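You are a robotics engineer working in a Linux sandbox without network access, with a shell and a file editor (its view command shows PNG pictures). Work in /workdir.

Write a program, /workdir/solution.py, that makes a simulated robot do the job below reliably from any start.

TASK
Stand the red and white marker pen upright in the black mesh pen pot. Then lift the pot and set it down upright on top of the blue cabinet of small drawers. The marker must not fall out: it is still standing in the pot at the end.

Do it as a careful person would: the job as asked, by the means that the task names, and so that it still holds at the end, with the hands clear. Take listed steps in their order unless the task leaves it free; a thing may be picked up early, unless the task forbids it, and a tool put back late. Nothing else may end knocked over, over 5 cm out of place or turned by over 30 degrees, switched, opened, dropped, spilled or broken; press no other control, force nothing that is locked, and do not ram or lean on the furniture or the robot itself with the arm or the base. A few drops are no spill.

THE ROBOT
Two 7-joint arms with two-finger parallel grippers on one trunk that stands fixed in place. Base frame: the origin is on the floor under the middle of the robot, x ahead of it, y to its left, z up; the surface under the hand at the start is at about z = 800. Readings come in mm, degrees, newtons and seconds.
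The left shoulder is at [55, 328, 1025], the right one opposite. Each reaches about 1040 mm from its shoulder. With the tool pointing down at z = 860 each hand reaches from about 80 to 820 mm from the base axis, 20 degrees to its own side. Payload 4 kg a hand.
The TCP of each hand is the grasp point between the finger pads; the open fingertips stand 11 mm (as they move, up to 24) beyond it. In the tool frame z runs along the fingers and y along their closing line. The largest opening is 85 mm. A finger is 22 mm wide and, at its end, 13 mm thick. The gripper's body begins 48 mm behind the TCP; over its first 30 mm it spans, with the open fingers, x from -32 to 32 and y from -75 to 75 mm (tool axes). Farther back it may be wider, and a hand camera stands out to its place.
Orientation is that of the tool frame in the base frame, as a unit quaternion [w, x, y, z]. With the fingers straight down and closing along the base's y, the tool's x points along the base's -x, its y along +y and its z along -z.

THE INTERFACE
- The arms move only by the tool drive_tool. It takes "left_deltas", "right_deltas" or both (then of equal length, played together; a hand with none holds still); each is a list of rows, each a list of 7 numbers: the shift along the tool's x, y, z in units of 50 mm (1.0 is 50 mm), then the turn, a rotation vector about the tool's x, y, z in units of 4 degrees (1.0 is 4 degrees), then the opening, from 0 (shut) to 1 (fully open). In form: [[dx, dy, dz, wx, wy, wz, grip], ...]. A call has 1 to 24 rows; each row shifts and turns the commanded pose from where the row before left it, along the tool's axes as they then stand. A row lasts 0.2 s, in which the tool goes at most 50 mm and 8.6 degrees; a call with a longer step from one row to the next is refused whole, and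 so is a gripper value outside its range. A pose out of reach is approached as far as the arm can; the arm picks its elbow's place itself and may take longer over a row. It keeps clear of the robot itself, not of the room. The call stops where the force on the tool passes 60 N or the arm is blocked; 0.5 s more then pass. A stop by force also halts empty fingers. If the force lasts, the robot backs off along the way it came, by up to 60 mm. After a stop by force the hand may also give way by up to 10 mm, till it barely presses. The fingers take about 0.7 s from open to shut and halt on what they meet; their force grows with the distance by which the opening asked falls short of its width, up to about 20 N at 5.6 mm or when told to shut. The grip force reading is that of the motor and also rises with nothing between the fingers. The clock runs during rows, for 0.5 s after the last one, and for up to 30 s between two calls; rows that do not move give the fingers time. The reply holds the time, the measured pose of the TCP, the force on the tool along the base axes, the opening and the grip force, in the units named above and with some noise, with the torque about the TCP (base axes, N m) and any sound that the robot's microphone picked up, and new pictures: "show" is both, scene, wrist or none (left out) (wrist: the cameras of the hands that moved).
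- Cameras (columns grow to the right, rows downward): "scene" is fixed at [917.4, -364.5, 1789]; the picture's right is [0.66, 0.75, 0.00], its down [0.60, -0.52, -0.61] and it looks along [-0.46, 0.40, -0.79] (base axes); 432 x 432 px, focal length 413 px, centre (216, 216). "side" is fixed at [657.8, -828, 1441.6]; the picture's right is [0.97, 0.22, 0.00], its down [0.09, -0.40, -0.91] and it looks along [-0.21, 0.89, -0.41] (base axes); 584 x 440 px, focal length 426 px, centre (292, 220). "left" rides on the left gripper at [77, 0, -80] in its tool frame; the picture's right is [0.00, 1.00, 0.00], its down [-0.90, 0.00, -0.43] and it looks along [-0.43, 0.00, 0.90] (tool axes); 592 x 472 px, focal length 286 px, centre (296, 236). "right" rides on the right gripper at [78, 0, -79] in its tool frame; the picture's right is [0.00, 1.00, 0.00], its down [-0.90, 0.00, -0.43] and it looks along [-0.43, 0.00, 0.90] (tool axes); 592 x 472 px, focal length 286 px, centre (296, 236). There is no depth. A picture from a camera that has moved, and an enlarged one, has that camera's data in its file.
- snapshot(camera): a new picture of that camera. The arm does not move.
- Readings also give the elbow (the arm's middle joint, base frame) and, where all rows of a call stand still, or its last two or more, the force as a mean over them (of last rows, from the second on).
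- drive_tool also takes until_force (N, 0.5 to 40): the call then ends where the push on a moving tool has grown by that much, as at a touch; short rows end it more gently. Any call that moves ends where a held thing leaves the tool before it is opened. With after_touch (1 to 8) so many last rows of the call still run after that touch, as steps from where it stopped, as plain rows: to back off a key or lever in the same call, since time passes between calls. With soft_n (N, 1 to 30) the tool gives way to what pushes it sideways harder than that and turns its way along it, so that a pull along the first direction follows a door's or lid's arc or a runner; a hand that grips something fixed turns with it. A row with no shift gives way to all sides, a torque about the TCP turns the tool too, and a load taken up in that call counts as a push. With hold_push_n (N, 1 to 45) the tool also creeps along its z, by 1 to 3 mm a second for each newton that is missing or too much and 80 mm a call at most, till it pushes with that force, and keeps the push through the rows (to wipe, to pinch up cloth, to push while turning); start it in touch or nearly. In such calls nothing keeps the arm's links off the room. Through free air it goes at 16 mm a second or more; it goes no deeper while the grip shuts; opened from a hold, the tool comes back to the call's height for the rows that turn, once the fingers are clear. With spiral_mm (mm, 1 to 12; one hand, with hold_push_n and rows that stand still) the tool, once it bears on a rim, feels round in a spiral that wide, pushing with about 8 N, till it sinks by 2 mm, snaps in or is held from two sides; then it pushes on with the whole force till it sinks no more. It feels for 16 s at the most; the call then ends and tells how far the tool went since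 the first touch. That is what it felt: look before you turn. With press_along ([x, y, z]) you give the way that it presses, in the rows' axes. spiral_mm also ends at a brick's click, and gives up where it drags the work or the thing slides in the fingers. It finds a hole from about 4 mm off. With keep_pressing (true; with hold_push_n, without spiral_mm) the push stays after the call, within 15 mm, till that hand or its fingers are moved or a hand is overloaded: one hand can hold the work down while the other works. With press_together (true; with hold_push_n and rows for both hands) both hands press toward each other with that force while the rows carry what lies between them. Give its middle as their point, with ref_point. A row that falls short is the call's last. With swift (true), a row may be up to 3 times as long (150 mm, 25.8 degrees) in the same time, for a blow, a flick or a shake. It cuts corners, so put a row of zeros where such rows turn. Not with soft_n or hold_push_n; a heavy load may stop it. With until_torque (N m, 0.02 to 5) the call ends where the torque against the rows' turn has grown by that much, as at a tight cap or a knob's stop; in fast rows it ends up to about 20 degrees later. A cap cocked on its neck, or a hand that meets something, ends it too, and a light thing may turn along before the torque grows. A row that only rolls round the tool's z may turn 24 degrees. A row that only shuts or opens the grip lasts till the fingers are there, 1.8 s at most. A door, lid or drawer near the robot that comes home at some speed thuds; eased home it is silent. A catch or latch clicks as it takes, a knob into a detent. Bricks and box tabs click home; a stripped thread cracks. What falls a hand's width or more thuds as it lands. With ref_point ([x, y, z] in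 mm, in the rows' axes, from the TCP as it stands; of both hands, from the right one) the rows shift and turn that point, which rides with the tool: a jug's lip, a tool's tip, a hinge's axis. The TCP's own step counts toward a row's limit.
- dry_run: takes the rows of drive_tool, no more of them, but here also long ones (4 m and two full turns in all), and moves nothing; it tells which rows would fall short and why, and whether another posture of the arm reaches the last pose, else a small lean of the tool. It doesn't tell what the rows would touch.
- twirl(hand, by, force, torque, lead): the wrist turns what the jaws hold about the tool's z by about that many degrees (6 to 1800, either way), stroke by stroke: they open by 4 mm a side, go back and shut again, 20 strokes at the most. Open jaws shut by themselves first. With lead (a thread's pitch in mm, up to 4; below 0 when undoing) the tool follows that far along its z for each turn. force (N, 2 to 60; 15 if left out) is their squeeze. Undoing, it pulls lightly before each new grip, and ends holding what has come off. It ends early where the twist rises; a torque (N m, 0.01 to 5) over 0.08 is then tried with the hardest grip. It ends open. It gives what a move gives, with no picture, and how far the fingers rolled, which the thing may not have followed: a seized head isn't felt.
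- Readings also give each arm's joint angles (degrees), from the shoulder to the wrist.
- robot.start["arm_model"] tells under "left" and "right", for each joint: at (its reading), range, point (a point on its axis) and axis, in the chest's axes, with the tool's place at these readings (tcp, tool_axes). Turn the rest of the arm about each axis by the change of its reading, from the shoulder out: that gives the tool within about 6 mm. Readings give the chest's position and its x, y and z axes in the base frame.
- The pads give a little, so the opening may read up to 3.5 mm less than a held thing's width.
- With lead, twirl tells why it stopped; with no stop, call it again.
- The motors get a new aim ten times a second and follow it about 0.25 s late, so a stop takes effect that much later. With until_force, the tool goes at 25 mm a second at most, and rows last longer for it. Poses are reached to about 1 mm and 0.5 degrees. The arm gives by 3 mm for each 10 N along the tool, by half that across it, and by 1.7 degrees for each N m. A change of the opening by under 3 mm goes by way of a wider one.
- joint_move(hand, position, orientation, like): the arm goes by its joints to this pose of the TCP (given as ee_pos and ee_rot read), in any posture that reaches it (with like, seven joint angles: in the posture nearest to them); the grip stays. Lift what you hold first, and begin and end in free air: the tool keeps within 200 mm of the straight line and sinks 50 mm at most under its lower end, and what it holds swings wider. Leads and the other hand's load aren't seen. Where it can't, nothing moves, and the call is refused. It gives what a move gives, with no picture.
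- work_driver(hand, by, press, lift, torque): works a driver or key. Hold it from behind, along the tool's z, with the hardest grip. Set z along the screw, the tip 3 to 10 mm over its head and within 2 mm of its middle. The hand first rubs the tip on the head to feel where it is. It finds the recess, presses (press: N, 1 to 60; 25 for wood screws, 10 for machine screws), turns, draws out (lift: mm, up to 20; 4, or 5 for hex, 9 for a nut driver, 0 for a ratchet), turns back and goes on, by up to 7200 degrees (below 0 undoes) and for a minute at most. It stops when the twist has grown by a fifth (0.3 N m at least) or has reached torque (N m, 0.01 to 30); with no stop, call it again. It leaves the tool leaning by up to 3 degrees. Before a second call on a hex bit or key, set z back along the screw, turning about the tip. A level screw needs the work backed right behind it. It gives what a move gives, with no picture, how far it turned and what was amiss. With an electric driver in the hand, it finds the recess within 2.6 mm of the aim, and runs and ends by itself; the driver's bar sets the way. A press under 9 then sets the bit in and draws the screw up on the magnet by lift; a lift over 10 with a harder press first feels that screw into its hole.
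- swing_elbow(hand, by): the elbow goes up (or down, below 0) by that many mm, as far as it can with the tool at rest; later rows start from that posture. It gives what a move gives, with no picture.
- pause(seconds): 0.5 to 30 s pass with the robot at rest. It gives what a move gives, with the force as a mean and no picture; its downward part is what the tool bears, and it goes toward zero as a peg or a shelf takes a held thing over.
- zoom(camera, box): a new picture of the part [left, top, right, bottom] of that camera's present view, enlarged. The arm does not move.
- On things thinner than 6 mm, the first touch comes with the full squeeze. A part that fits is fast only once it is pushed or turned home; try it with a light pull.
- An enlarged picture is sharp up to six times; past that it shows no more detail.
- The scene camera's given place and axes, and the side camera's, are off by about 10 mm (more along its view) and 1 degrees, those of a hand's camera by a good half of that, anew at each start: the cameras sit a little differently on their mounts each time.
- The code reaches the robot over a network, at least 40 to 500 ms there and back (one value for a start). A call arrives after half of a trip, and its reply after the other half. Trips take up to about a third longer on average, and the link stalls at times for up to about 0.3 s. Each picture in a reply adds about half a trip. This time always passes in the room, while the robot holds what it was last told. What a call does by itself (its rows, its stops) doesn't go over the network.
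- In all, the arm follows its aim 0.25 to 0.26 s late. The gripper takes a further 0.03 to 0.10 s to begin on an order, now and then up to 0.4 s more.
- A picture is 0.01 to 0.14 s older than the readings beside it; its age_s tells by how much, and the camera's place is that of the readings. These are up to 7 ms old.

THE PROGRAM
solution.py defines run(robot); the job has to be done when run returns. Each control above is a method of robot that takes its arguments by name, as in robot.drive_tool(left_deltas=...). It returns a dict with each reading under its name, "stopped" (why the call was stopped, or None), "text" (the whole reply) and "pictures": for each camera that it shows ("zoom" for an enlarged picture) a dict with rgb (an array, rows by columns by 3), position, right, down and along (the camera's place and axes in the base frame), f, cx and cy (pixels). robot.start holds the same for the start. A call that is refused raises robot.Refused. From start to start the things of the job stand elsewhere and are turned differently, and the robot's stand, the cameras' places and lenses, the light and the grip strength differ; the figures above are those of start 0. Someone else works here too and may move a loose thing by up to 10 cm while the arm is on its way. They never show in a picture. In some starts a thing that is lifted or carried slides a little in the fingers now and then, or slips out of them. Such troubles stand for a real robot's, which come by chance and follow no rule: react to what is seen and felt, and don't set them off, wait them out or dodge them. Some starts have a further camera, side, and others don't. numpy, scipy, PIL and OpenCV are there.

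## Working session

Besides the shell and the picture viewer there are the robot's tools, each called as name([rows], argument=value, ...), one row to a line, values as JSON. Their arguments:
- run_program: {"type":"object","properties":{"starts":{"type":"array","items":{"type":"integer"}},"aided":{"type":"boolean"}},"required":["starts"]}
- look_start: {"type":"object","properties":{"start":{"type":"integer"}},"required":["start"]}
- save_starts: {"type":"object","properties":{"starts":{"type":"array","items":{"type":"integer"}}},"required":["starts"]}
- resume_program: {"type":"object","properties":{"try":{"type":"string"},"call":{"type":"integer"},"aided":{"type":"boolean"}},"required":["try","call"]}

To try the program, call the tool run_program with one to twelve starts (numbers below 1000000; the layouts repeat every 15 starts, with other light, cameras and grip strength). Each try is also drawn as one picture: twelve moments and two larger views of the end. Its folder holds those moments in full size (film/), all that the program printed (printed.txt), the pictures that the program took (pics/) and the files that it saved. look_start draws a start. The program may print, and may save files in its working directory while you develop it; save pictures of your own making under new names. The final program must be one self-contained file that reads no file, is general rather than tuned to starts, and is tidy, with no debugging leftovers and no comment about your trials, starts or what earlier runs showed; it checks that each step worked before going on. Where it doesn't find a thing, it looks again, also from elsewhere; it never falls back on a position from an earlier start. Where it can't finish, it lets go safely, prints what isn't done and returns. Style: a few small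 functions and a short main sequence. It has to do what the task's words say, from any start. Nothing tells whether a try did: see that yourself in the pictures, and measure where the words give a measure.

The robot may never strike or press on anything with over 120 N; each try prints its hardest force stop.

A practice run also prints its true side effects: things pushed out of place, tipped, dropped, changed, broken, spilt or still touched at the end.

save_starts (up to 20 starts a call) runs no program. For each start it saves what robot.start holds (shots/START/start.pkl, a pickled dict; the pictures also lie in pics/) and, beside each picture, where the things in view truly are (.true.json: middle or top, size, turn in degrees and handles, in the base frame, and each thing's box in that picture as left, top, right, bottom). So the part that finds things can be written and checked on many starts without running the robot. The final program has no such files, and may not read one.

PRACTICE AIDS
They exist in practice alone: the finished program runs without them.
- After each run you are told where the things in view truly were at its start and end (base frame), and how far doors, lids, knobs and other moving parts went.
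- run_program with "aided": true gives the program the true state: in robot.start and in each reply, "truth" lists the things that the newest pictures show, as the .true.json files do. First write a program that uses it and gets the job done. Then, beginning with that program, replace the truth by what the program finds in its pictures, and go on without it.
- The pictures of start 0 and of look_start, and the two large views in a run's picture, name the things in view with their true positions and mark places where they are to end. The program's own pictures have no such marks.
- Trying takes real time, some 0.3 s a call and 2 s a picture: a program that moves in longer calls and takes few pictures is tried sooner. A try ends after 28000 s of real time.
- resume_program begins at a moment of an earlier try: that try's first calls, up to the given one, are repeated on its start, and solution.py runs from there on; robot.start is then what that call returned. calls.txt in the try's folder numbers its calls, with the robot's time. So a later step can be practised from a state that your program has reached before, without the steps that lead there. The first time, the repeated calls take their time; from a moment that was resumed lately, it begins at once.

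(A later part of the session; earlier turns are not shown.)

run_program(starts=[162,163,164,167,170,172,179,182,185,187,168,178], aided=false)

```text
start 162: the program ran to its end; ended at 271 s after 130 calls; force stops 0; side effects: none; picture: runs/017_start162/film.png
truly, at the start (base frame, mm): marker pen middle [616.0, -284.0, 809.0], turned -62.0 degrees; pen pot middle [440.0, -6.0, 849.0], turned -121.0 degrees; small parts cabinet top top [783.0, 288.0, 1100.0], turned -45.0 degrees; coin cell middle [658.0, 352.0, 1032.0], turned 45.0 degrees; top left small parts cabinet drawer middle [677.0, 388.0, 1048.0], slid to 0.0 (shut 0.0, open 125.0); second left small parts cabinet drawer middle [677.0, 388.0, 975.0], slid to 0.0 (shut 0.0, open 125.0); top second small parts cabinet drawer middle [746.0, 319.0, 1048.0], slid to 0.0 (shut 0.0, open 125.0); third left small parts cabinet drawer middle [677.0, 388.0, 902.0], slid to 0.0 (shut 0.0, open 125.0); second second small parts cabinet drawer middle [746.0, 319.0, 975.0], slid to 0.0 (shut 0.0, open 125.0); bottom left small parts cabinet drawer middle [677.0, 388.0, 829.0], slid to 0.0 (shut 0.0, open 125.0); third second small parts cabinet drawer middle [746.0, 319.0, 902.0], slid to 0.0 (shut 0.0, open 125.0)
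truly, at the end (base frame, mm): marker pen middle [774.0, 269.0, 1171.0], turned -107.0 degrees; pen pot middle [780.0, 289.0, 1149.0], turned 164.0 degrees; small parts cabinet top top [783.0, 288.0, 1100.0], turned -45.0 degrees; top left small parts cabinet drawer middle [677.0, 388.0, 1048.0], slid to 0.0 (shut 0.0, open 125.0); second left small parts cabinet drawer middle [677.0, 388.0, 975.0], slid to 0.0 (shut 0.0, open 125.0); top second small parts cabinet drawer middle [746.0, 319.0, 1048.0], slid to 0.0 (shut 0.0, open 125.0); second second small parts cabinet drawer middle [746.0, 319.0, 975.0], slid to 0.0 (shut 0.0, open 125.0); third left small parts cabinet drawer middle [677.0, 388.0, 902.0], slid to 0.0 (shut 0.0, open 125.0); top third small parts cabinet drawer middle [814.0, 251.0, 1048.0], slid to 0.0 (shut 0.0, open 125.0); third second small parts cabinet drawer middle [746.0, 319.0, 902.0], slid to 0.0 (shut 0.0, open 125.0)
truly, parts that move: top left small parts cabinet drawer slides from 0 (shut) to 125 (open) mm: 0 at the start, 0 to 0 on the way, 0 at the end; second left small parts cabinet drawer slides from 0 (shut) to 125 (open) mm: 0 at the start, 0 to 0 on the way, 0 at the end; top second small parts cabinet drawer slides from 0 (shut) to 125 (open) mm: 0 at the start, 0 to 0 on the way, 0 at the end; third left small parts cabinet drawer slides from 0 (shut) to 125 (open) mm: 0 at the start, 0 to 0 on the way, 0 at the end; second second small parts cabinet drawer slides from 0 (shut) to 125 (open) mm: 0 at the start, 0 to 0 on the way, 0 at the end; bottom left small parts cabinet drawer slides from 0 (shut) to 125 (open) mm: 0 at the start, 0 to 0 on the way, 0 at the end; third second small parts cabinet drawer slides from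 0 (shut) to 125 (open) mm: 0 at the start, 0 to 0 on the way, 0 at the end; top third small parts cabinet drawer slides from 0 (shut) to 125 (open) mm: 0 at the start, 0 to 0 on the way, 0 at the end
Stopped short: the marker isn't where it was.
Done: the pot stands on the cabinet with the marker in it.

start 163: the program ran to its end; ended at 194 s after 97 calls; force stops 0; side effects: none; picture: runs/017_start163/film.png
truly, at the start (base frame, mm): marker pen middle [741.0, -211.0, 809.0], turned -131.0 degrees; pen pot middle [751.0, 122.0, 849.0], turned 147.0 degrees; small parts cabinet top top [783.0, 288.0, 1100.0], turned -45.0 degrees; top left small parts cabinet drawer middle [677.0, 388.0, 1048.0], slid to 0.0 (shut 0.0, open 125.0); second left small parts cabinet drawer middle [677.0, 388.0, 975.0], slid to 0.0 (shut 0.0, open 125.0); top second small parts cabinet drawer middle [746.0, 319.0, 1048.0], slid to 0.0 (shut 0.0, open 125.0); third left small parts cabinet drawer middle [677.0, 388.0, 902.0], slid to 0.0 (shut 0.0, open 125.0); second second small parts cabinet drawer middle [746.0, 319.0, 975.0], slid to 0.0 (shut 0.0, open 125.0); bottom left small parts cabinet drawer middle [677.0, 388.0, 829.0], slid to 0.0 (shut 0.0, open 125.0); third second small parts cabinet drawer middle [746.0, 319.0, 902.0], slid to 0.0 (shut 0.0, open 125.0)
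truly, at the end (base frame, mm): marker pen middle [796.0, 304.0, 1171.0], turned 55.0 degrees; pen pot middle [783.0, 288.0, 1149.0], turned 147.0 degrees; small parts cabinet top top [783.0, 288.0, 1100.0], turned -45.0 degrees; coin cell middle [658.0, 352.0, 1032.0], turned 45.0 degrees; top left small parts cabinet drawer middle [677.0, 388.0, 1048.0], slid to 0.0 (shut 0.0, open 125.0); coin cell middle [727.0, 284.0, 1032.0], turned 145.0 degrees; second left small parts cabinet drawer middle [677.0, 388.0, 975.0], slid to 0.0 (shut 0.0, open 125.0); top second small parts cabinet drawer middle [746.0, 319.0, 1048.0], slid to 0.0 (shut 0.0, open 125.0); second second small parts cabinet drawer middle [746.0, 319.0, 975.0], slid to 0.0 (shut 0.0, open 125.0); third left small parts cabinet drawer middle [677.0, 388.0, 902.0], slid to 0.0 (shut 0.0, open 125.0); top third small parts cabinet drawer middle [814.0, 251.0, 1048.0], slid to 0.0 (shut 0.0, open 125.0); third second small parts cabinet drawer middle [746.0, 319.0, 902.0], slid to 0.0 (shut 0.0, open 125.0)
truly, parts that move: top left small parts cabinet drawer slides from 0 (shut) to 125 (open) mm: 0 at the start, 0 to 0 on the way, 0 at the end; second left small parts cabinet drawer slides from 0 (shut) to 125 (open) mm: 0 at the start, 0 to 0 on the way, 0 at the end; top second small parts cabinet drawer slides from 0 (shut) to 125 (open) mm: 0 at the start, 0 to 0 on the way, 0 at the end; third left small parts cabinet drawer slides from 0 (shut) to 125 (open) mm: 0 at the start, 0 to 0 on the way, 0 at the end; second second small parts cabinet drawer slides from 0 (shut) to 125 (open) mm: 0 at the start, 0 to 0 on the way, 0 at the end; bottom left small parts cabinet drawer slides from 0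 (shut) to 125 (open) mm: 0 at the start, 0 to 0 on the way, 0 at the end; third second small parts cabinet drawer slides from 0 (shut) to 125 (open) mm: 0 at the start, 0 to 0 on the way, 0 at the end; top third small parts cabinet drawer slides from 0 (shut) to 125 (open) mm: 0 at the start, 0 to 0 on the way, 0 at the end
Done: the pot stands on the cabinet with the marker in it.

start 164: the program ran to its end; ended at 250 s after 131 calls; force stops 0; side effects: none; picture: runs/017_start164/film.png
truly, at the start (base frame, mm): marker pen middle [676.0, 21.0, 809.0], turned -19.0 degrees; pen pot middle [737.0, -132.0, 849.0], turned -80.0 degrees; small parts cabinet top top [784.0, 288.0, 1100.0], turned -45.0 degrees; coin cell middle [658.0, 352.0, 1032.0], turned 45.0 degrees; top left small parts cabinet drawer middle [677.0, 388.0, 1048.0], slid to 0.0 (shut 0.0, open 125.0); second left small parts cabinet drawer middle [677.0, 388.0, 975.0], slid to 0.0 (shut 0.0, open 125.0); top second small parts cabinet drawer middle [746.0, 319.0, 1048.0], slid to 0.0 (shut 0.0, open 125.0); third left small parts cabinet drawer middle [677.0, 388.0, 902.0], slid to 0.0 (shut 0.0, open 125.0); second second small parts cabinet drawer middle [746.0, 319.0, 975.0], slid to 0.0 (shut 0.0, open 125.0); bottom left small parts cabinet drawer middle [677.0, 388.0, 829.0], slid to 0.0 (shut 0.0, open 125.0); third second small parts cabinet drawer middle [746.0, 319.0, 902.0], slid to 0.0 (shut 0.0, open 125.0)
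truly, at the end (base frame, mm): marker pen middle [803.0, 277.0, 1171.0], turned -19.0 degrees; pen pot middle [785.0, 283.0, 1149.0], turned -80.0 degrees; small parts cabinet top top [784.0, 288.0, 1100.0], turned -45.0 degrees; top left small parts cabinet drawer middle [677.0, 388.0, 1048.0], slid to 0.0 (shut 0.0, open 125.0); second left small parts cabinet drawer middle [677.0, 388.0, 975.0], slid to 0.0 (shut 0.0, open 125.0); top second small parts cabinet drawer middle [746.0, 319.0, 1048.0], slid to 0.0 (shut 0.0, open 125.0); second second small parts cabinet drawer middle [746.0, 319.0, 975.0], slid to 0.0 (shut 0.0, open 125.0); third left small parts cabinet drawer middle [677.0, 388.0, 902.0], slid to 0.0 (shut 0.0, open 125.0); top third small parts cabinet drawer middle [814.0, 250.0, 1048.0], slid to 0.0 (shut 0.0, open 125.0); third second small parts cabinet drawer middle [746.0, 319.0, 902.0], slid to 0.0 (shut 0.0, open 125.0)
truly, parts that move: top left small parts cabinet drawer slides from 0 (shut) to 125 (open) mm: 0 at the start, 0 to 0 on the way, 0 at the end; second left small parts cabinet drawer slides from 0 (shut) to 125 (open) mm: 0 at the start, 0 to 0 on the way, 0 at the end; top second small parts cabinet drawer slides from 0 (shut) to 125 (open) mm: 0 at the start, 0 to 0 on the way, 0 at the end; third left small parts cabinet drawer slides from 0 (shut) to 125 (open) mm: 0 at the start, 0 to 0 on the way, 0 at the end; second second small parts cabinet drawer slides from 0 (shut) to 125 (open) mm: 0 at the start, 0 to 0 on the way, 0 at the end; bottom left small parts cabinet drawer slides from 0 (shut) to 125 (open) mm: 0 at the start, 0 to 0 on the way, 0 at the end; third second small parts cabinet drawer slides from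 0 (shut) to 125 (open) mm: 0 at the start, 0 to 0 on the way, 0 at the end; top third small parts cabinet drawer slides from 0 (shut) to 125 (open) mm: 0 at the start, 0 to 0 on the way, 0 at the end
Stopped short: the marker isn't where it was.
Done: the pot stands on the cabinet with the marker in it.

start 167: the program ran to its end; ended at 243 s after 101 calls; force stops 0; side effects: none; picture: runs/017_start167/film.png
truly, at the start (base frame, mm): marker pen middle [610.0, -196.0, 809.0], turned 133.0 degrees; pen pot middle [579.0, -45.0, 849.0], turned 132.0 degrees; small parts cabinet top top [819.0, 253.0, 1100.0], turned -45.0 degrees; top left small parts cabinet drawer middle [712.0, 352.0, 1048.0], slid to 0.0 (shut 0.0, open 125.0); second left small parts cabinet drawer middle [712.0, 352.0, 975.0], slid to 0.0 (shut 0.0, open 125.0); third left small parts cabinet drawer middle [712.0, 352.0, 902.0], slid to 0.0 (shut 0.0, open 125.0); top second small parts cabinet drawer middle [781.0, 284.0, 1048.0], slid to 0.0 (shut 0.0, open 125.0); second second small parts cabinet drawer middle [781.0, 284.0, 975.0], slid to 0.0 (shut 0.0, open 125.0)
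truly, at the end (base frame, mm): marker pen middle [826.0, 243.0, 1171.0], turned -43.0 degrees; pen pot middle [812.0, 258.0, 1149.0], turned 137.0 degrees; small parts cabinet top top [819.0, 253.0, 1100.0], turned -45.0 degrees; top left small parts cabinet drawer middle [712.0, 352.0, 1048.0], slid to 0.0 (shut 0.0, open 125.0); second left small parts cabinet drawer middle [712.0, 352.0, 975.0], slid to 0.0 (shut 0.0, open 125.0); top second small parts cabinet drawer middle [781.0, 284.0, 1048.0], slid to 0.0 (shut 0.0, open 125.0); third left small parts cabinet drawer middle [712.0, 352.0, 902.0], slid to 0.0 (shut 0.0, open 125.0); second second small parts cabinet drawer middle [781.0, 284.0, 975.0], slid to 0.0 (shut 0.0, open 125.0)
truly, parts that move: top left small parts cabinet drawer slides from 0 (shut) to 125 (open) mm: 0 at the start, 0 to 0 on the way, 0 at the end; second left small parts cabinet drawer slides from 0 (shut) to 125 (open) mm: 0 at the start, 0 to 0 on the way, 0 at the end; third left small parts cabinet drawer slides from 0 (shut) to 125 (open) mm: 0 at the start, 0 to 0 on the way, 0 at the end; top second small parts cabinet drawer slides from 0 (shut) to 125 (open) mm: 0 at the start, 0 to 0 on the way, 0 at the end; second second small parts cabinet drawer slides from 0 (shut) to 125 (open) mm: 0 at the start, 0 to 0 on the way, 0 at the end; top third small parts cabinet drawer slides from 0 (shut) to 125 (open) mm: 0 at the start, 0 to 0 on the way, 0 at the end; top right small parts cabinet drawer slides from 0 (shut) to 125 (open) mm: 0 at the start, 0 to 0 on the way, 0 at the end; second third small parts cabinet drawer slides from 0 (shut) to 125 (open) mm: 0 at the start, 0 to 0 on the way, 0 at the end
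Done: the pot stands on the cabinet with the marker in it.

start 170: the program ran to its end; ended at 201 s after 99 calls; force stops 0; side effects: none; picture: runs/017_start170/film.png
truly, at the start (base frame, mm): marker pen middle [757.0, -166.0, 809.0], turned 37.0 degrees; pen pot middle [650.0, -62.0, 849.0], turned -38.0 degrees; small parts cabinet top top [854.0, 147.0, 1100.0], turned -45.0 degrees; top left small parts cabinet drawer middle [748.0, 246.0, 1048.0], slid to 0.0 (shut 0.0, open 125.0); second left small parts cabinet drawer middle [748.0, 246.0, 975.0], slid to 0.0 (shut 0.0, open 125.0); third left small parts cabinet drawer middle [748.0, 246.0, 902.0], slid to 0.0 (shut 0.0, open 125.0)
truly, at the end (base frame, mm): marker pen middle [869.0, 142.0, 1171.0], turned 10.0 degrees; pen pot middle [849.0, 145.0, 1149.0], turned -33.0 degrees; small parts cabinet top top [854.0, 147.0, 1100.0], turned -45.0 degrees; top left small parts cabinet drawer middle [748.0, 246.0, 1048.0], slid to 0.0 (shut 0.0, open 125.0); second left small parts cabinet drawer middle [748.0, 246.0, 975.0], slid to 0.0 (shut 0.0, open 125.0); top second small parts cabinet drawer middle [816.0, 178.0, 1048.0], slid to 0.0 (shut 0.0, open 125.0); third left small parts cabinet drawer middle [748.0, 246.0, 902.0], slid to 0.0 (shut 0.0, open 125.0)
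truly, parts that move: top left small parts cabinet drawer slides from 0 (shut) to 125 (open) mm: 0 at the start, 0 to 0 on the way, 0 at the end; second left small parts cabinet drawer slides from 0 (shut) to 125 (open) mm: 0 at the start, 0 to 0 on the way, 0 at the end; third left small parts cabinet drawer slides from 0 (shut) to 125 (open) mm: 0 at the start, 0 to 0 on the way, 0 at the end; top second small parts cabinet drawer slides from 0 (shut) to 125 (open) mm: 0 at the start, 0 to 0 on the way, 0 at the end; top third small parts cabinet drawer slides from 0 (shut) to 125 (open) mm: 0 at the start, 0 to 0 on the way, 0 at the end; second second small parts cabinet drawer slides from 0 (shut) to 125 (open) mm: 0 at the start, 0 to 0 on the way, 0 at the end; top right small parts cabinet drawer slides from 0 (shut) to 125 (open) mm: 0 at the start, 0 to 0 on the way, 0 at the end; second third small parts cabinet drawer slides from 0 (shut) to 125 (open) mm: 0 at the start, 0 to 0 on the way, 0 at the end
Done: the pot stands on the cabinet with the marker in it.

start 172: the program ran to its end; ended at 205 s after 99 calls; force stops 0; side effects: none; picture: runs/017_start172/film.png
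truly, at the start (base frame, mm): marker pen middle [701.0, 19.0, 809.0], turned 96.0 degrees; pen pot middle [561.0, 132.0, 849.0], turned 6.0 degrees; small parts cabinet top top [783.0, 288.0, 1100.0], turned -45.0 degrees; coin cell middle [658.0, 352.0, 1032.0], turned 45.0 degrees
truly, at the end (base frame, mm): marker pen middle [794.0, 296.0, 1171.0], turned 49.0 degrees; pen pot middle [780.0, 282.0, 1149.0], turned 5.0 degrees; small parts cabinet top top [783.0, 288.0, 1100.0], turned -45.0 degrees; top left small parts cabinet drawer middle [677.0, 388.0, 1048.0], slid to 0.0 (shut 0.0, open 125.0); second left small parts cabinet drawer middle [677.0, 388.0, 975.0], slid to 0.0 (shut 0.0, open 125.0); top second small parts cabinet drawer middle [746.0, 319.0, 1048.0], slid to 0.0 (shut 0.0, open 125.0); second second small parts cabinet drawer middle [746.0, 319.0, 975.0], slid to 0.0 (shut 0.0, open 125.0); third left small parts cabinet drawer middle [677.0, 388.0, 902.0], slid to 0.0 (shut 0.0, open 125.0); top third small parts cabinet drawer middle [814.0, 251.0, 1048.0], slid to 0.0 (shut 0.0, open 125.0); third second small parts cabinet drawer middle [746.0, 319.0, 902.0], slid to 0.0 (shut 0.0, open 125.0)
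truly, parts that move: top left small parts cabinet drawer slides from 0 (shut) to 125 (open) mm: 0 at the start, 0 to 0 on the way, 0 at the end; top second small parts cabinet drawer slides from 0 (shut) to 125 (open) mm: 0 at the start, 0 to 0 on the way, 0 at the end; second left small parts cabinet drawer slides from 0 (shut) to 125 (open) mm: 0 at the start, 0 to 0 on the way, 0 at the end; second second small parts cabinet drawer slides from 0 (shut) to 125 (open) mm: 0 at the start, 0 to 0 on the way, 0 at the end; third left small parts cabinet drawer slides from 0 (shut) to 125 (open) mm: 0 at the start, 0 to 0 on the way, 0 at the end; top third small parts cabinet drawer slides from 0 (shut) to 125 (open) mm: 0 at the start, 0 to 0 on the way, 0 at the end; third second small parts cabinet drawer slides from 0 (shut) to 125 (open) mm: 0 at the start, 0 to 0 on the way, 0 at the end; top right small parts cabinet drawer slides from 0 (shut) to 125 (open) mm: 0 at the start, 0 to 0 on the way, 0 at the end
Done: the pot stands on the cabinet with the marker in it.

start 179: the program ran to its end; ended at 241 s after 98 calls; force stops 0; side effects: none; picture: runs/017_start179/film.png
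truly, at the start (base frame, mm): marker pen middle [676.0, 21.0, 809.0], turned -19.0 degrees; pen pot middle [737.0, -132.0, 849.0], turned -80.0 degrees; small parts cabinet top top [783.0, 288.0, 1100.0], turned -45.0 degrees; coin cell middle [658.0, 352.0, 1032.0], turned 45.0 degrees; top left small parts cabinet drawer middle [677.0, 388.0, 1048.0], slid to 0.0 (shut 0.0, open 125.0); second left small parts cabinet drawer middle [677.0, 388.0, 975.0], slid to 0.0 (shut 0.0, open 125.0); top second small parts cabinet drawer middle [746.0, 319.0, 1048.0], slid to 0.0 (shut 0.0, open 125.0); third left small parts cabinet drawer middle [677.0, 388.0, 902.0], slid to 0.0 (shut 0.0, open 125.0); second second small parts cabinet drawer middle [746.0, 319.0, 975.0], slid to 0.0 (shut 0.0, open 125.0); bottom left small parts cabinet drawer middle [677.0, 388.0, 829.0], slid to 0.0 (shut 0.0, open 125.0); third second small parts cabinet drawer middle [746.0, 319.0, 902.0], slid to 0.0 (shut 0.0, open 125.0)
truly, at the end (base frame, mm): marker pen middle [803.0, 284.0, 1171.0], turned 31.0 degrees; pen pot middle [783.0, 282.0, 1149.0], turned -80.0 degrees; small parts cabinet top top [783.0, 288.0, 1100.0], turned -45.0 degrees; top left small parts cabinet drawer middle [677.0, 388.0, 1048.0], slid to 0.0 (shut 0.0, open 125.0); second left small parts cabinet drawer middle [677.0, 388.0, 975.0], slid to 0.0 (shut 0.0, open 125.0); top second small parts cabinet drawer middle [746.0, 319.0, 1048.0], slid to 0.0 (shut 0.0, open 125.0); second second small parts cabinet drawer middle [746.0, 319.0, 975.0], slid to 0.0 (shut 0.0, open 125.0); third left small parts cabinet drawer middle [677.0, 388.0, 902.0], slid to 0.0 (shut 0.0, open 125.0); top third small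 parts cabinet drawer middle [814.0, 251.0, 1048.0], slid to 0.0 (shut 0.0, open 125.0); third second small parts cabinet drawer middle [746.0, 319.0, 902.0], slid to 0.0 (shut 0.0, open 125.0)
truly, parts that move: top left small parts cabinet drawer slides from 0 (shut) to 125 (open) mm: 0 at the start, 0 to 0 on the way, 0 at the end; second left small parts cabinet drawer slides from 0 (shut) to 125 (open) mm: 0 at the start, 0 to 0 on the way, 0 at the end; top second small parts cabinet drawer slides from 0 (shut) to 125 (open) mm: 0 at the start, 0 to 0 on the way, 0 at the end; third left small parts cabinet drawer slides from 0 (shut) to 125 (open) mm: 0 at the start, 0 to 0 on the way, 0 at the end; second second small parts cabinet drawer slides from 0 (shut) to 125 (open) mm: 0 at the start, 0 to 0 on the way, 0 at the end; bottom left small parts cabinet drawer slides from 0 (shut) to 125 (open) mm: 0 at the start, 0 to 0 on the way, 0 at the end; third second small parts cabinet drawer slides from 0 (shut) to 125 (open) mm: 0 at the start, 0 to 0 on the way, 0 at the end; top third small parts cabinet drawer slides from 0 (shut) to 125 (open) mm: 0 at the start, 0 to 0 on the way, 0 at the end
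Done: the pot stands on the cabinet with the marker in it.

start 182: the program ran to its end; ended at 230 s after 101 calls; force stops 0; side effects: none; picture: runs/017_start182/film.png
truly, at the start (base frame, mm): marker pen middle [610.0, -196.0, 809.0], turned 133.0 degrees; pen pot middle [579.0, -45.0, 849.0], turned 132.0 degrees; small parts cabinet top top [819.0, 253.0, 1100.0], turned -45.0 degrees; top left small parts cabinet drawer middle [712.0, 352.0, 1048.0], slid to 0.0 (shut 0.0, open 125.0); second left small parts cabinet drawer middle [712.0, 352.0, 975.0], slid to 0.0 (shut 0.0, open 125.0); third left small parts cabinet drawer middle [712.0, 352.0, 902.0], slid to 0.0 (shut 0.0, open 125.0); top second small parts cabinet drawer middle [781.0, 284.0, 1048.0], slid to 0.0 (shut 0.0, open 125.0); second second small parts cabinet drawer middle [781.0, 284.0, 975.0], slid to 0.0 (shut 0.0, open 125.0)
truly, at the end (base frame, mm): marker pen middle [832.0, 240.0, 1171.0], turned -47.0 degrees; pen pot middle [817.0, 254.0, 1149.0], turned 137.0 degrees; small parts cabinet top top [819.0, 253.0, 1100.0], turned -45.0 degrees; top left small parts cabinet drawer middle [712.0, 352.0, 1048.0], slid to 0.0 (shut 0.0, open 125.0); second left small parts cabinet drawer middle [712.0, 352.0, 975.0], slid to 0.0 (shut 0.0, open 125.0); top second small parts cabinet drawer middle [781.0, 284.0, 1048.0], slid to 0.0 (shut 0.0, open 125.0); third left small parts cabinet drawer middle [712.0, 352.0, 902.0], slid to 0.0 (shut 0.0, open 125.0); second second small parts cabinet drawer middle [781.0, 284.0, 975.0], slid to 0.0 (shut 0.0, open 125.0)
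truly, parts that move: top left small parts cabinet drawer slides from 0 (shut) to 125 (open) mm: 0 at the start, 0 to 0 on the way, 0 at the end; second left small parts cabinet drawer slides from 0 (shut) to 125 (open) mm: 0 at the start, 0 to 0 on the way, 0 at the end; third left small parts cabinet drawer slides from 0 (shut) to 125 (open) mm: 0 at the start, 0 to 0 on the way, 0 at the end; top second small parts cabinet drawer slides from 0 (shut) to 125 (open) mm: 0 at the start, 0 to 0 on the way, 0 at the end; second second small parts cabinet drawer slides from 0 (shut) to 125 (open) mm: 0 at the start, 0 to 0 on the way, 0 at the end; top third small parts cabinet drawer slides from 0 (shut) to 125 (open) mm: 0 at the start, 0 to 0 on the way, 0 at the end; top right small parts cabinet drawer slides from 0 (shut) to 125 (open) mm: 0 at the start, 0 to 0 on the way, 0 at the end; second third small parts cabinet drawer slides from 0 (shut) to 125 (open) mm: 0 at the start, 0 to 0 on the way, 0 at the end
Done: the pot stands on the cabinet with the marker in it.

start 185: the program ran to its end; ended at 199 s after 98 calls; force stops 0; side effects: none; picture: runs/017_start185/film.png
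truly, at the start (base frame, mm): marker pen middle [757.0, -165.0, 809.0], turned 37.0 degrees; pen pot middle [650.0, -62.0, 849.0], turned -37.0 degrees; small parts cabinet top top [854.0, 147.0, 1100.0], turned -45.0 degrees; top left small parts cabinet drawer middle [748.0, 246.0, 1048.0], slid to 0.0 (shut 0.0, open 125.0); second left small parts cabinet drawer middle [748.0, 246.0, 975.0], slid to 0.0 (shut 0.0, open 125.0); third left small parts cabinet drawer middle [748.0, 246.0, 902.0], slid to 0.0 (shut 0.0, open 125.0)
truly, at the end (base frame, mm): marker pen middle [835.0, 164.0, 1172.0], turned 116.0 degrees; pen pot middle [844.0, 145.0, 1149.0], turned -31.0 degrees; small parts cabinet top top [854.0, 147.0, 1100.0], turned -45.0 degrees; top left small parts cabinet drawer middle [748.0, 246.0, 1048.0], slid to 0.0 (shut 0.0, open 125.0); second left small parts cabinet drawer middle [748.0, 246.0, 975.0], slid to 0.0 (shut 0.0, open 125.0); top second small parts cabinet drawer middle [816.0, 178.0, 1048.0], slid to 0.0 (shut 0.0, open 125.0); third left small parts cabinet drawer middle [748.0, 246.0, 902.0], slid to 0.0 (shut 0.0, open 125.0)
truly, parts that move: top left small parts cabinet drawer slides from 0 (shut) to 125 (open) mm: 0 at the start, 0 to 0 on the way, 0 at the end; second left small parts cabinet drawer slides from 0 (shut) to 125 (open) mm: 0 at the start, 0 to 0 on the way, 0 at the end; third left small parts cabinet drawer slides from 0 (shut) to 125 (open) mm: 0 at the start, 0 to 0 on the way, 0 at the end; top second small parts cabinet drawer slides from 0 (shut) to 125 (open) mm: 0 at the start, 0 to 0 on the way, 0 at the end; top third small parts cabinet drawer slides from 0 (shut) to 125 (open) mm: 0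 at the start, 0 to 0 on the way, 0 at the end; top right small parts cabinet drawer slides from 0 (shut) to 125 (open) mm: 0 at the start, 0 to 0 on the way, 0 at the end; second second small parts cabinet drawer slides from 0 (shut) to 125 (open) mm: 0 at the start, 0 to 0 on the way, 0 at the end; second third small parts cabinet drawer slides from 0 (shut) to 125 (open) mm: 0 at the start, 0 to 0 on the way, 0 at the end
Done: the pot stands on the cabinet with the marker in it.

start 187: the program ran to its end; ended at 212 s after 102 calls; force stops 0; side effects: none; picture: runs/017_start187/film.png
truly, at the start (base frame, mm): marker pen middle [701.0, 19.0, 809.0], turned 96.0 degrees; pen pot middle [561.0, 132.0, 849.0], turned 6.0 degrees; small parts cabinet top top [783.0, 288.0, 1100.0], turned -45.0 degrees; coin cell middle [658.0, 352.0, 1032.0], turned 45.0 degrees
truly, at the end (base frame, mm): marker pen middle [794.0, 310.0, 1172.0], turned 72.0 degrees; pen pot middle [783.0, 291.0, 1149.0], turned 4.0 degrees; small parts cabinet top top [783.0, 288.0, 1100.0], turned -45.0 degrees; top left small parts cabinet drawer middle [677.0, 388.0, 1048.0], slid to 0.0 (shut 0.0, open 125.0); second left small parts cabinet drawer middle [677.0, 388.0, 975.0], slid to 0.0 (shut 0.0, open 125.0); top second small parts cabinet drawer middle [746.0, 319.0, 1048.0], slid to 0.0 (shut 0.0, open 125.0); second second small parts cabinet drawer middle [746.0, 319.0, 975.0], slid to 0.0 (shut 0.0, open 125.0); third left small parts cabinet drawer middle [677.0, 388.0, 902.0], slid to 0.0 (shut 0.0, open 125.0); top third small parts cabinet drawer middle [814.0, 251.0, 1048.0], slid to 0.0 (shut 0.0, open 125.0); third second small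 parts cabinet drawer middle [746.0, 319.0, 902.0], slid to 0.0 (shut 0.0, open 125.0)
truly, parts that move: top left small parts cabinet drawer slides from 0 (shut) to 125 (open) mm: 0 at the start, 0 to 0 on the way, 0 at the end; top second small parts cabinet drawer slides from 0 (shut) to 125 (open) mm: 0 at the start, 0 to 0 on the way, 0 at the end; second left small parts cabinet drawer slides from 0 (shut) to 125 (open) mm: 0 at the start, 0 to 0 on the way, 0 at the end; second second small parts cabinet drawer slides from 0 (shut) to 125 (open) mm: 0 at the start, 0 to 0 on the way, 0 at the end; third left small parts cabinet drawer slides from 0 (shut) to 125 (open) mm: 0 at the start, 0 to 0 on the way, 0 at the end; top third small parts cabinet drawer slides from 0 (shut) to 125 (open) mm: 0 at the start, 0 to 0 on the way, 0 at the end; third second small parts cabinet drawer slides from 0 (shut) to 125 (open) mm: 0 at the start, 0 to 0 on the way, 0 at the end; top right small parts cabinet drawer slides from 0 (shut) to 125 (open) mm: 0 at the start, 0 to 0 on the way, 0 at the end
Done: the pot stands on the cabinet with the marker in it.

start 168: the program ran to its end; ended at 213 s after 97 calls; force stops 0; side effects: none; picture: runs/017_start168/film.png
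truly, at the start (base frame, mm): marker pen middle [636.0, -241.0, 809.0], turned 142.0 degrees; pen pot middle [669.0, -71.0, 849.0], turned 12.0 degrees; small parts cabinet top top [819.0, 324.0, 1100.0], turned -45.0 degrees; top left small parts cabinet drawer middle [712.0, 423.0, 1048.0], slid to 0.0 (shut 0.0, open 125.0); second left small parts cabinet drawer middle [712.0, 423.0, 975.0], slid to 0.0 (shut 0.0, open 125.0); top second small parts cabinet drawer middle [781.0, 354.0, 1048.0], slid to 0.0 (shut 0.0, open 125.0); third left small parts cabinet drawer middle [712.0, 423.0, 902.0], slid to 0.0 (shut 0.0, open 125.0); second second small parts cabinet drawer middle [781.0, 354.0, 975.0], slid to 0.0 (shut 0.0, open 125.0)
truly, at the end (base frame, mm): marker pen middle [837.0, 319.0, 1171.0], turned -1.0 degrees; pen pot middle [817.0, 322.0, 1149.0], turned 11.0 degrees; small parts cabinet top top [819.0, 324.0, 1100.0], turned -45.0 degrees; top left small parts cabinet drawer middle [712.0, 423.0, 1048.0], slid to 0.0 (shut 0.0, open 125.0); second left small parts cabinet drawer middle [712.0, 423.0, 975.0], slid to 0.0 (shut 0.0, open 125.0); top second small parts cabinet drawer middle [781.0, 354.0, 1048.0], slid to 0.0 (shut 0.0, open 125.0); second second small parts cabinet drawer middle [781.0, 354.0, 975.0], slid to 0.0 (shut 0.0, open 125.0); third left small parts cabinet drawer middle [712.0, 423.0, 902.0], slid to 0.0 (shut 0.0, open 125.0); top third small parts cabinet drawer middle [850.0, 286.0, 1048.0], slid to 0.0 (shut 0.0, open 125.0)
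truly, parts that move: top left small parts cabinet drawer slides from 0 (shut) to 125 (open) mm: 0 at the start, 0 to 0 on the way, 0 at the end; second left small parts cabinet drawer slides from 0 (shut) to 125 (open) mm: 0 at the start, 0 to 0 on the way, 0 at the end; top second small parts cabinet drawer slides from 0 (shut) to 125 (open) mm: 0 at the start, 0 to 0 on the way, 0 at the end; third left small parts cabinet drawer slides from 0 (shut) to 125 (open) mm: 0 at the start, 0 to 0 on the way, 0 at the end; second second small parts cabinet drawer slides from 0 (shut) to 125 (open) mm: 0 at the start, 0 to 0 on the way, 0 at the end; top third small parts cabinet drawer slides from 0 (shut) to 125 (open) mm: 0 at the start, 0 to 0 on the way, 0 at the end; top right small parts cabinet drawer slides from 0 (shut) to 125 (open) mm: 0 at the start, 0 to 0 on the way, 0 at the end; second third small parts cabinet drawer slides from 0 (shut) to 125 (open) mm: 0 at the start, 0 to 0 on the way, 0 at the end
Done: the pot stands on the cabinet with the marker in it.

start 178: the program ran to its end; ended at 198 s after 99 calls; force stops 0; side effects: none; picture: runs/017_start178/film.png
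truly, at the start (base frame, mm): marker pen middle [741.0, -211.0, 809.0], turned -131.0 degrees; pen pot middle [751.0, 122.0, 849.0], turned 147.0 degrees; small parts cabinet top top [783.0, 288.0, 1100.0], turned -45.0 degrees; coin cell middle [658.0, 352.0, 1032.0], turned 45.0 degrees; top left small parts cabinet drawer middle [677.0, 388.0, 1048.0], slid to 0.0 (shut 0.0, open 125.0); second left small parts cabinet drawer middle [677.0, 388.0, 975.0], slid to 0.0 (shut 0.0, open 125.0); top second small parts cabinet drawer middle [746.0, 319.0, 1048.0], slid to 0.0 (shut 0.0, open 125.0); third left small parts cabinet drawer middle [677.0, 388.0, 902.0], slid to 0.0 (shut 0.0, open 125.0); second second small parts cabinet drawer middle [746.0, 319.0, 975.0], slid to 0.0 (shut 0.0, open 125.0); bottom left small parts cabinet drawer middle [677.0, 388.0, 829.0], slid to 0.0 (shut 0.0, open 125.0); third second small parts cabinet drawer middle [746.0, 319.0, 902.0], slid to 0.0 (shut 0.0, open 125.0)
truly, at the end (base frame, mm): marker pen middle [805.0, 299.0, 1171.0], turned 24.0 degrees; pen pot middle [786.0, 290.0, 1149.0], turned 147.0 degrees; small parts cabinet top top [783.0, 288.0, 1100.0], turned -45.0 degrees; coin cell middle [658.0, 352.0, 1032.0], turned 45.0 degrees; top left small parts cabinet drawer middle [677.0, 388.0, 1048.0], slid to 0.0 (shut 0.0, open 125.0); coin cell middle [727.0, 284.0, 1032.0], turned 145.0 degrees; second left small parts cabinet drawer middle [677.0, 388.0, 975.0], slid to 0.0 (shut 0.0, open 125.0); top second small parts cabinet drawer middle [746.0, 319.0, 1048.0], slid to 0.0 (shut 0.0, open 125.0); second second small parts cabinet drawer middle [746.0, 319.0, 975.0], slid to 0.0 (shut 0.0, open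 125.0); third left small parts cabinet drawer middle [677.0, 388.0, 902.0], slid to 0.0 (shut 0.0, open 125.0); top third small parts cabinet drawer middle [814.0, 251.0, 1048.0], slid to 0.0 (shut 0.0, open 125.0); third second small parts cabinet drawer middle [746.0, 319.0, 902.0], slid to 0.0 (shut 0.0, open 125.0)
truly, parts that move: top left small parts cabinet drawer slides from 0 (shut) to 125 (open) mm: 0 at the start, 0 to 0 on the way, 0 at the end; second left small parts cabinet drawer slides from 0 (shut) to 125 (open) mm: 0 at the start, 0 to 0 on the way, 0 at the end; top second small parts cabinet drawer slides from 0 (shut) to 125 (open) mm: 0 at the start, 0 to 0 on the way, 0 at the end; third left small parts cabinet drawer slides from 0 (shut) to 125 (open) mm: 0 at the start, 0 to 0 on the way, 0 at the end; second second small parts cabinet drawer slides from 0 (shut) to 125 (open) mm: 0 at the start, 0 to 0 on the way, 0 at the end; bottom left small parts cabinet drawer slides from 0 (shut) to 125 (open) mm: 0 at the start, 0 to 0 on the way, 0 at the end; third second small parts cabinet drawer slides from 0 (shut) to 125 (open) mm: 0 at the start, 0 to 0 on the way, 0 at the end; top third small parts cabinet drawer slides from 0 (shut) to 125 (open) mm: 0 at the start, 0 to 0 on the way, 0 at the end
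Done: the pot stands on the cabinet with the marker in it.
```

```bash
cd /workdir && md5sum solution.py && wc -l solution.py && ls runs | tail -30 && grep -nE "truth|open\(|pickle|imwrite|\.save\(" solution.py; grep -n "isn't" runs/016_*/printed.txt runs/017_*/printed.txt
```

```text
0750fc9847f6d0e6482735e9368232ad  solution.py
818 solution.py
015_start121
015_start122
015_start123
015_start124
015_start125
015_start140
016_start150
016_start151
016_start152
016_start153
016_start154
016_start155
016_start156
016_start157
016_start158
016_start159
016_start160
016_start161
017_start162
017_start163
017_start164
017_start167
017_start168
017_start170
017_start172
017_start178
017_start179
017_start182
017_start185
017_start187
runs/016_start150/printed.txt:1:Stopped short: the marker isn't where it was.
runs/017_start162/printed.txt:1:Stopped short: the marker isn't where it was.
runs/017_start164/printed.txt:1:Stopped short: the marker isn't where it was.
```

View /workdir/runs/017_start164/film.png

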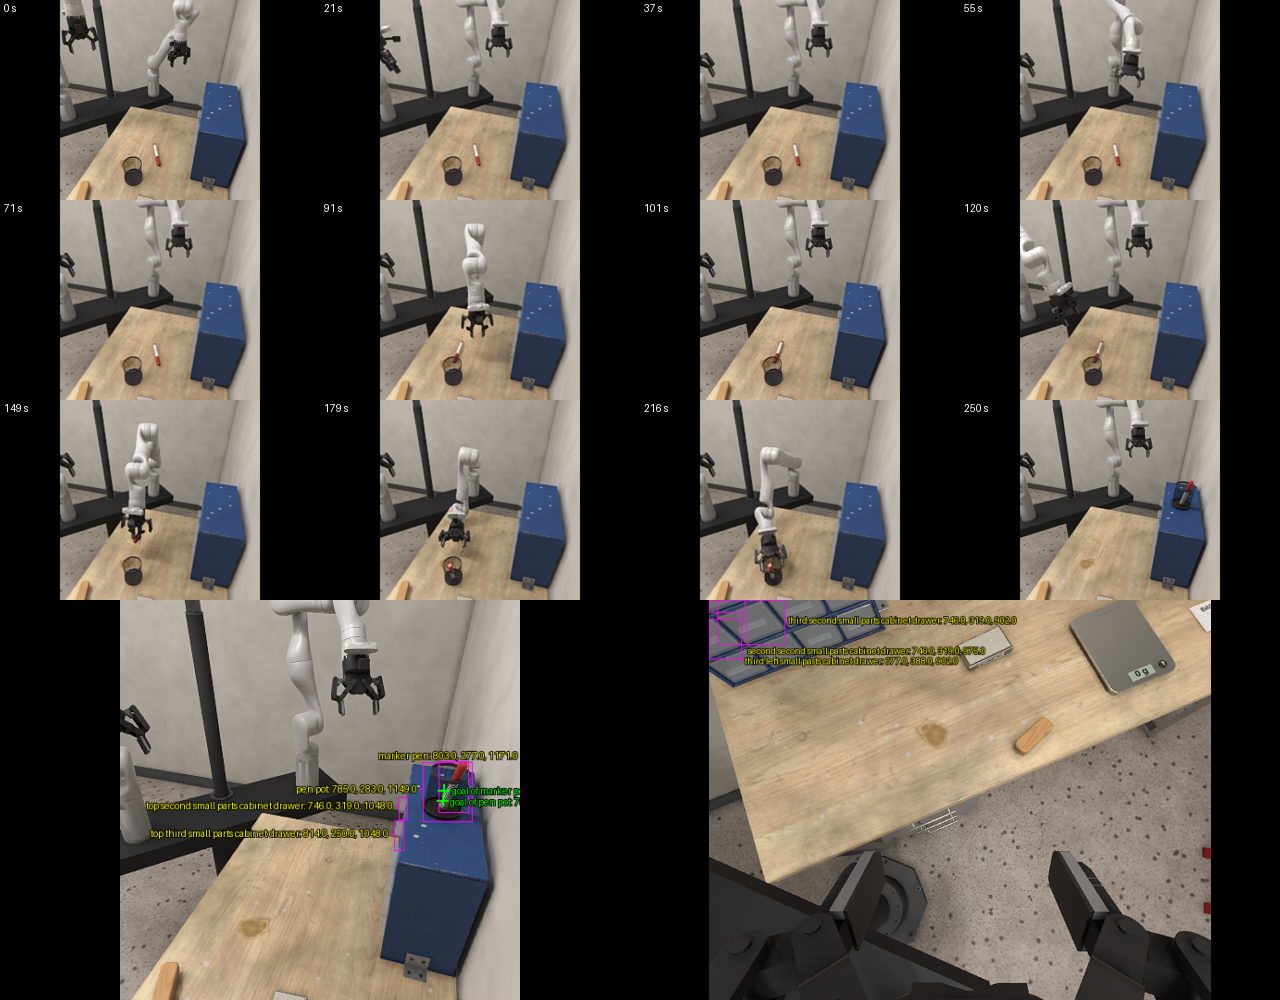

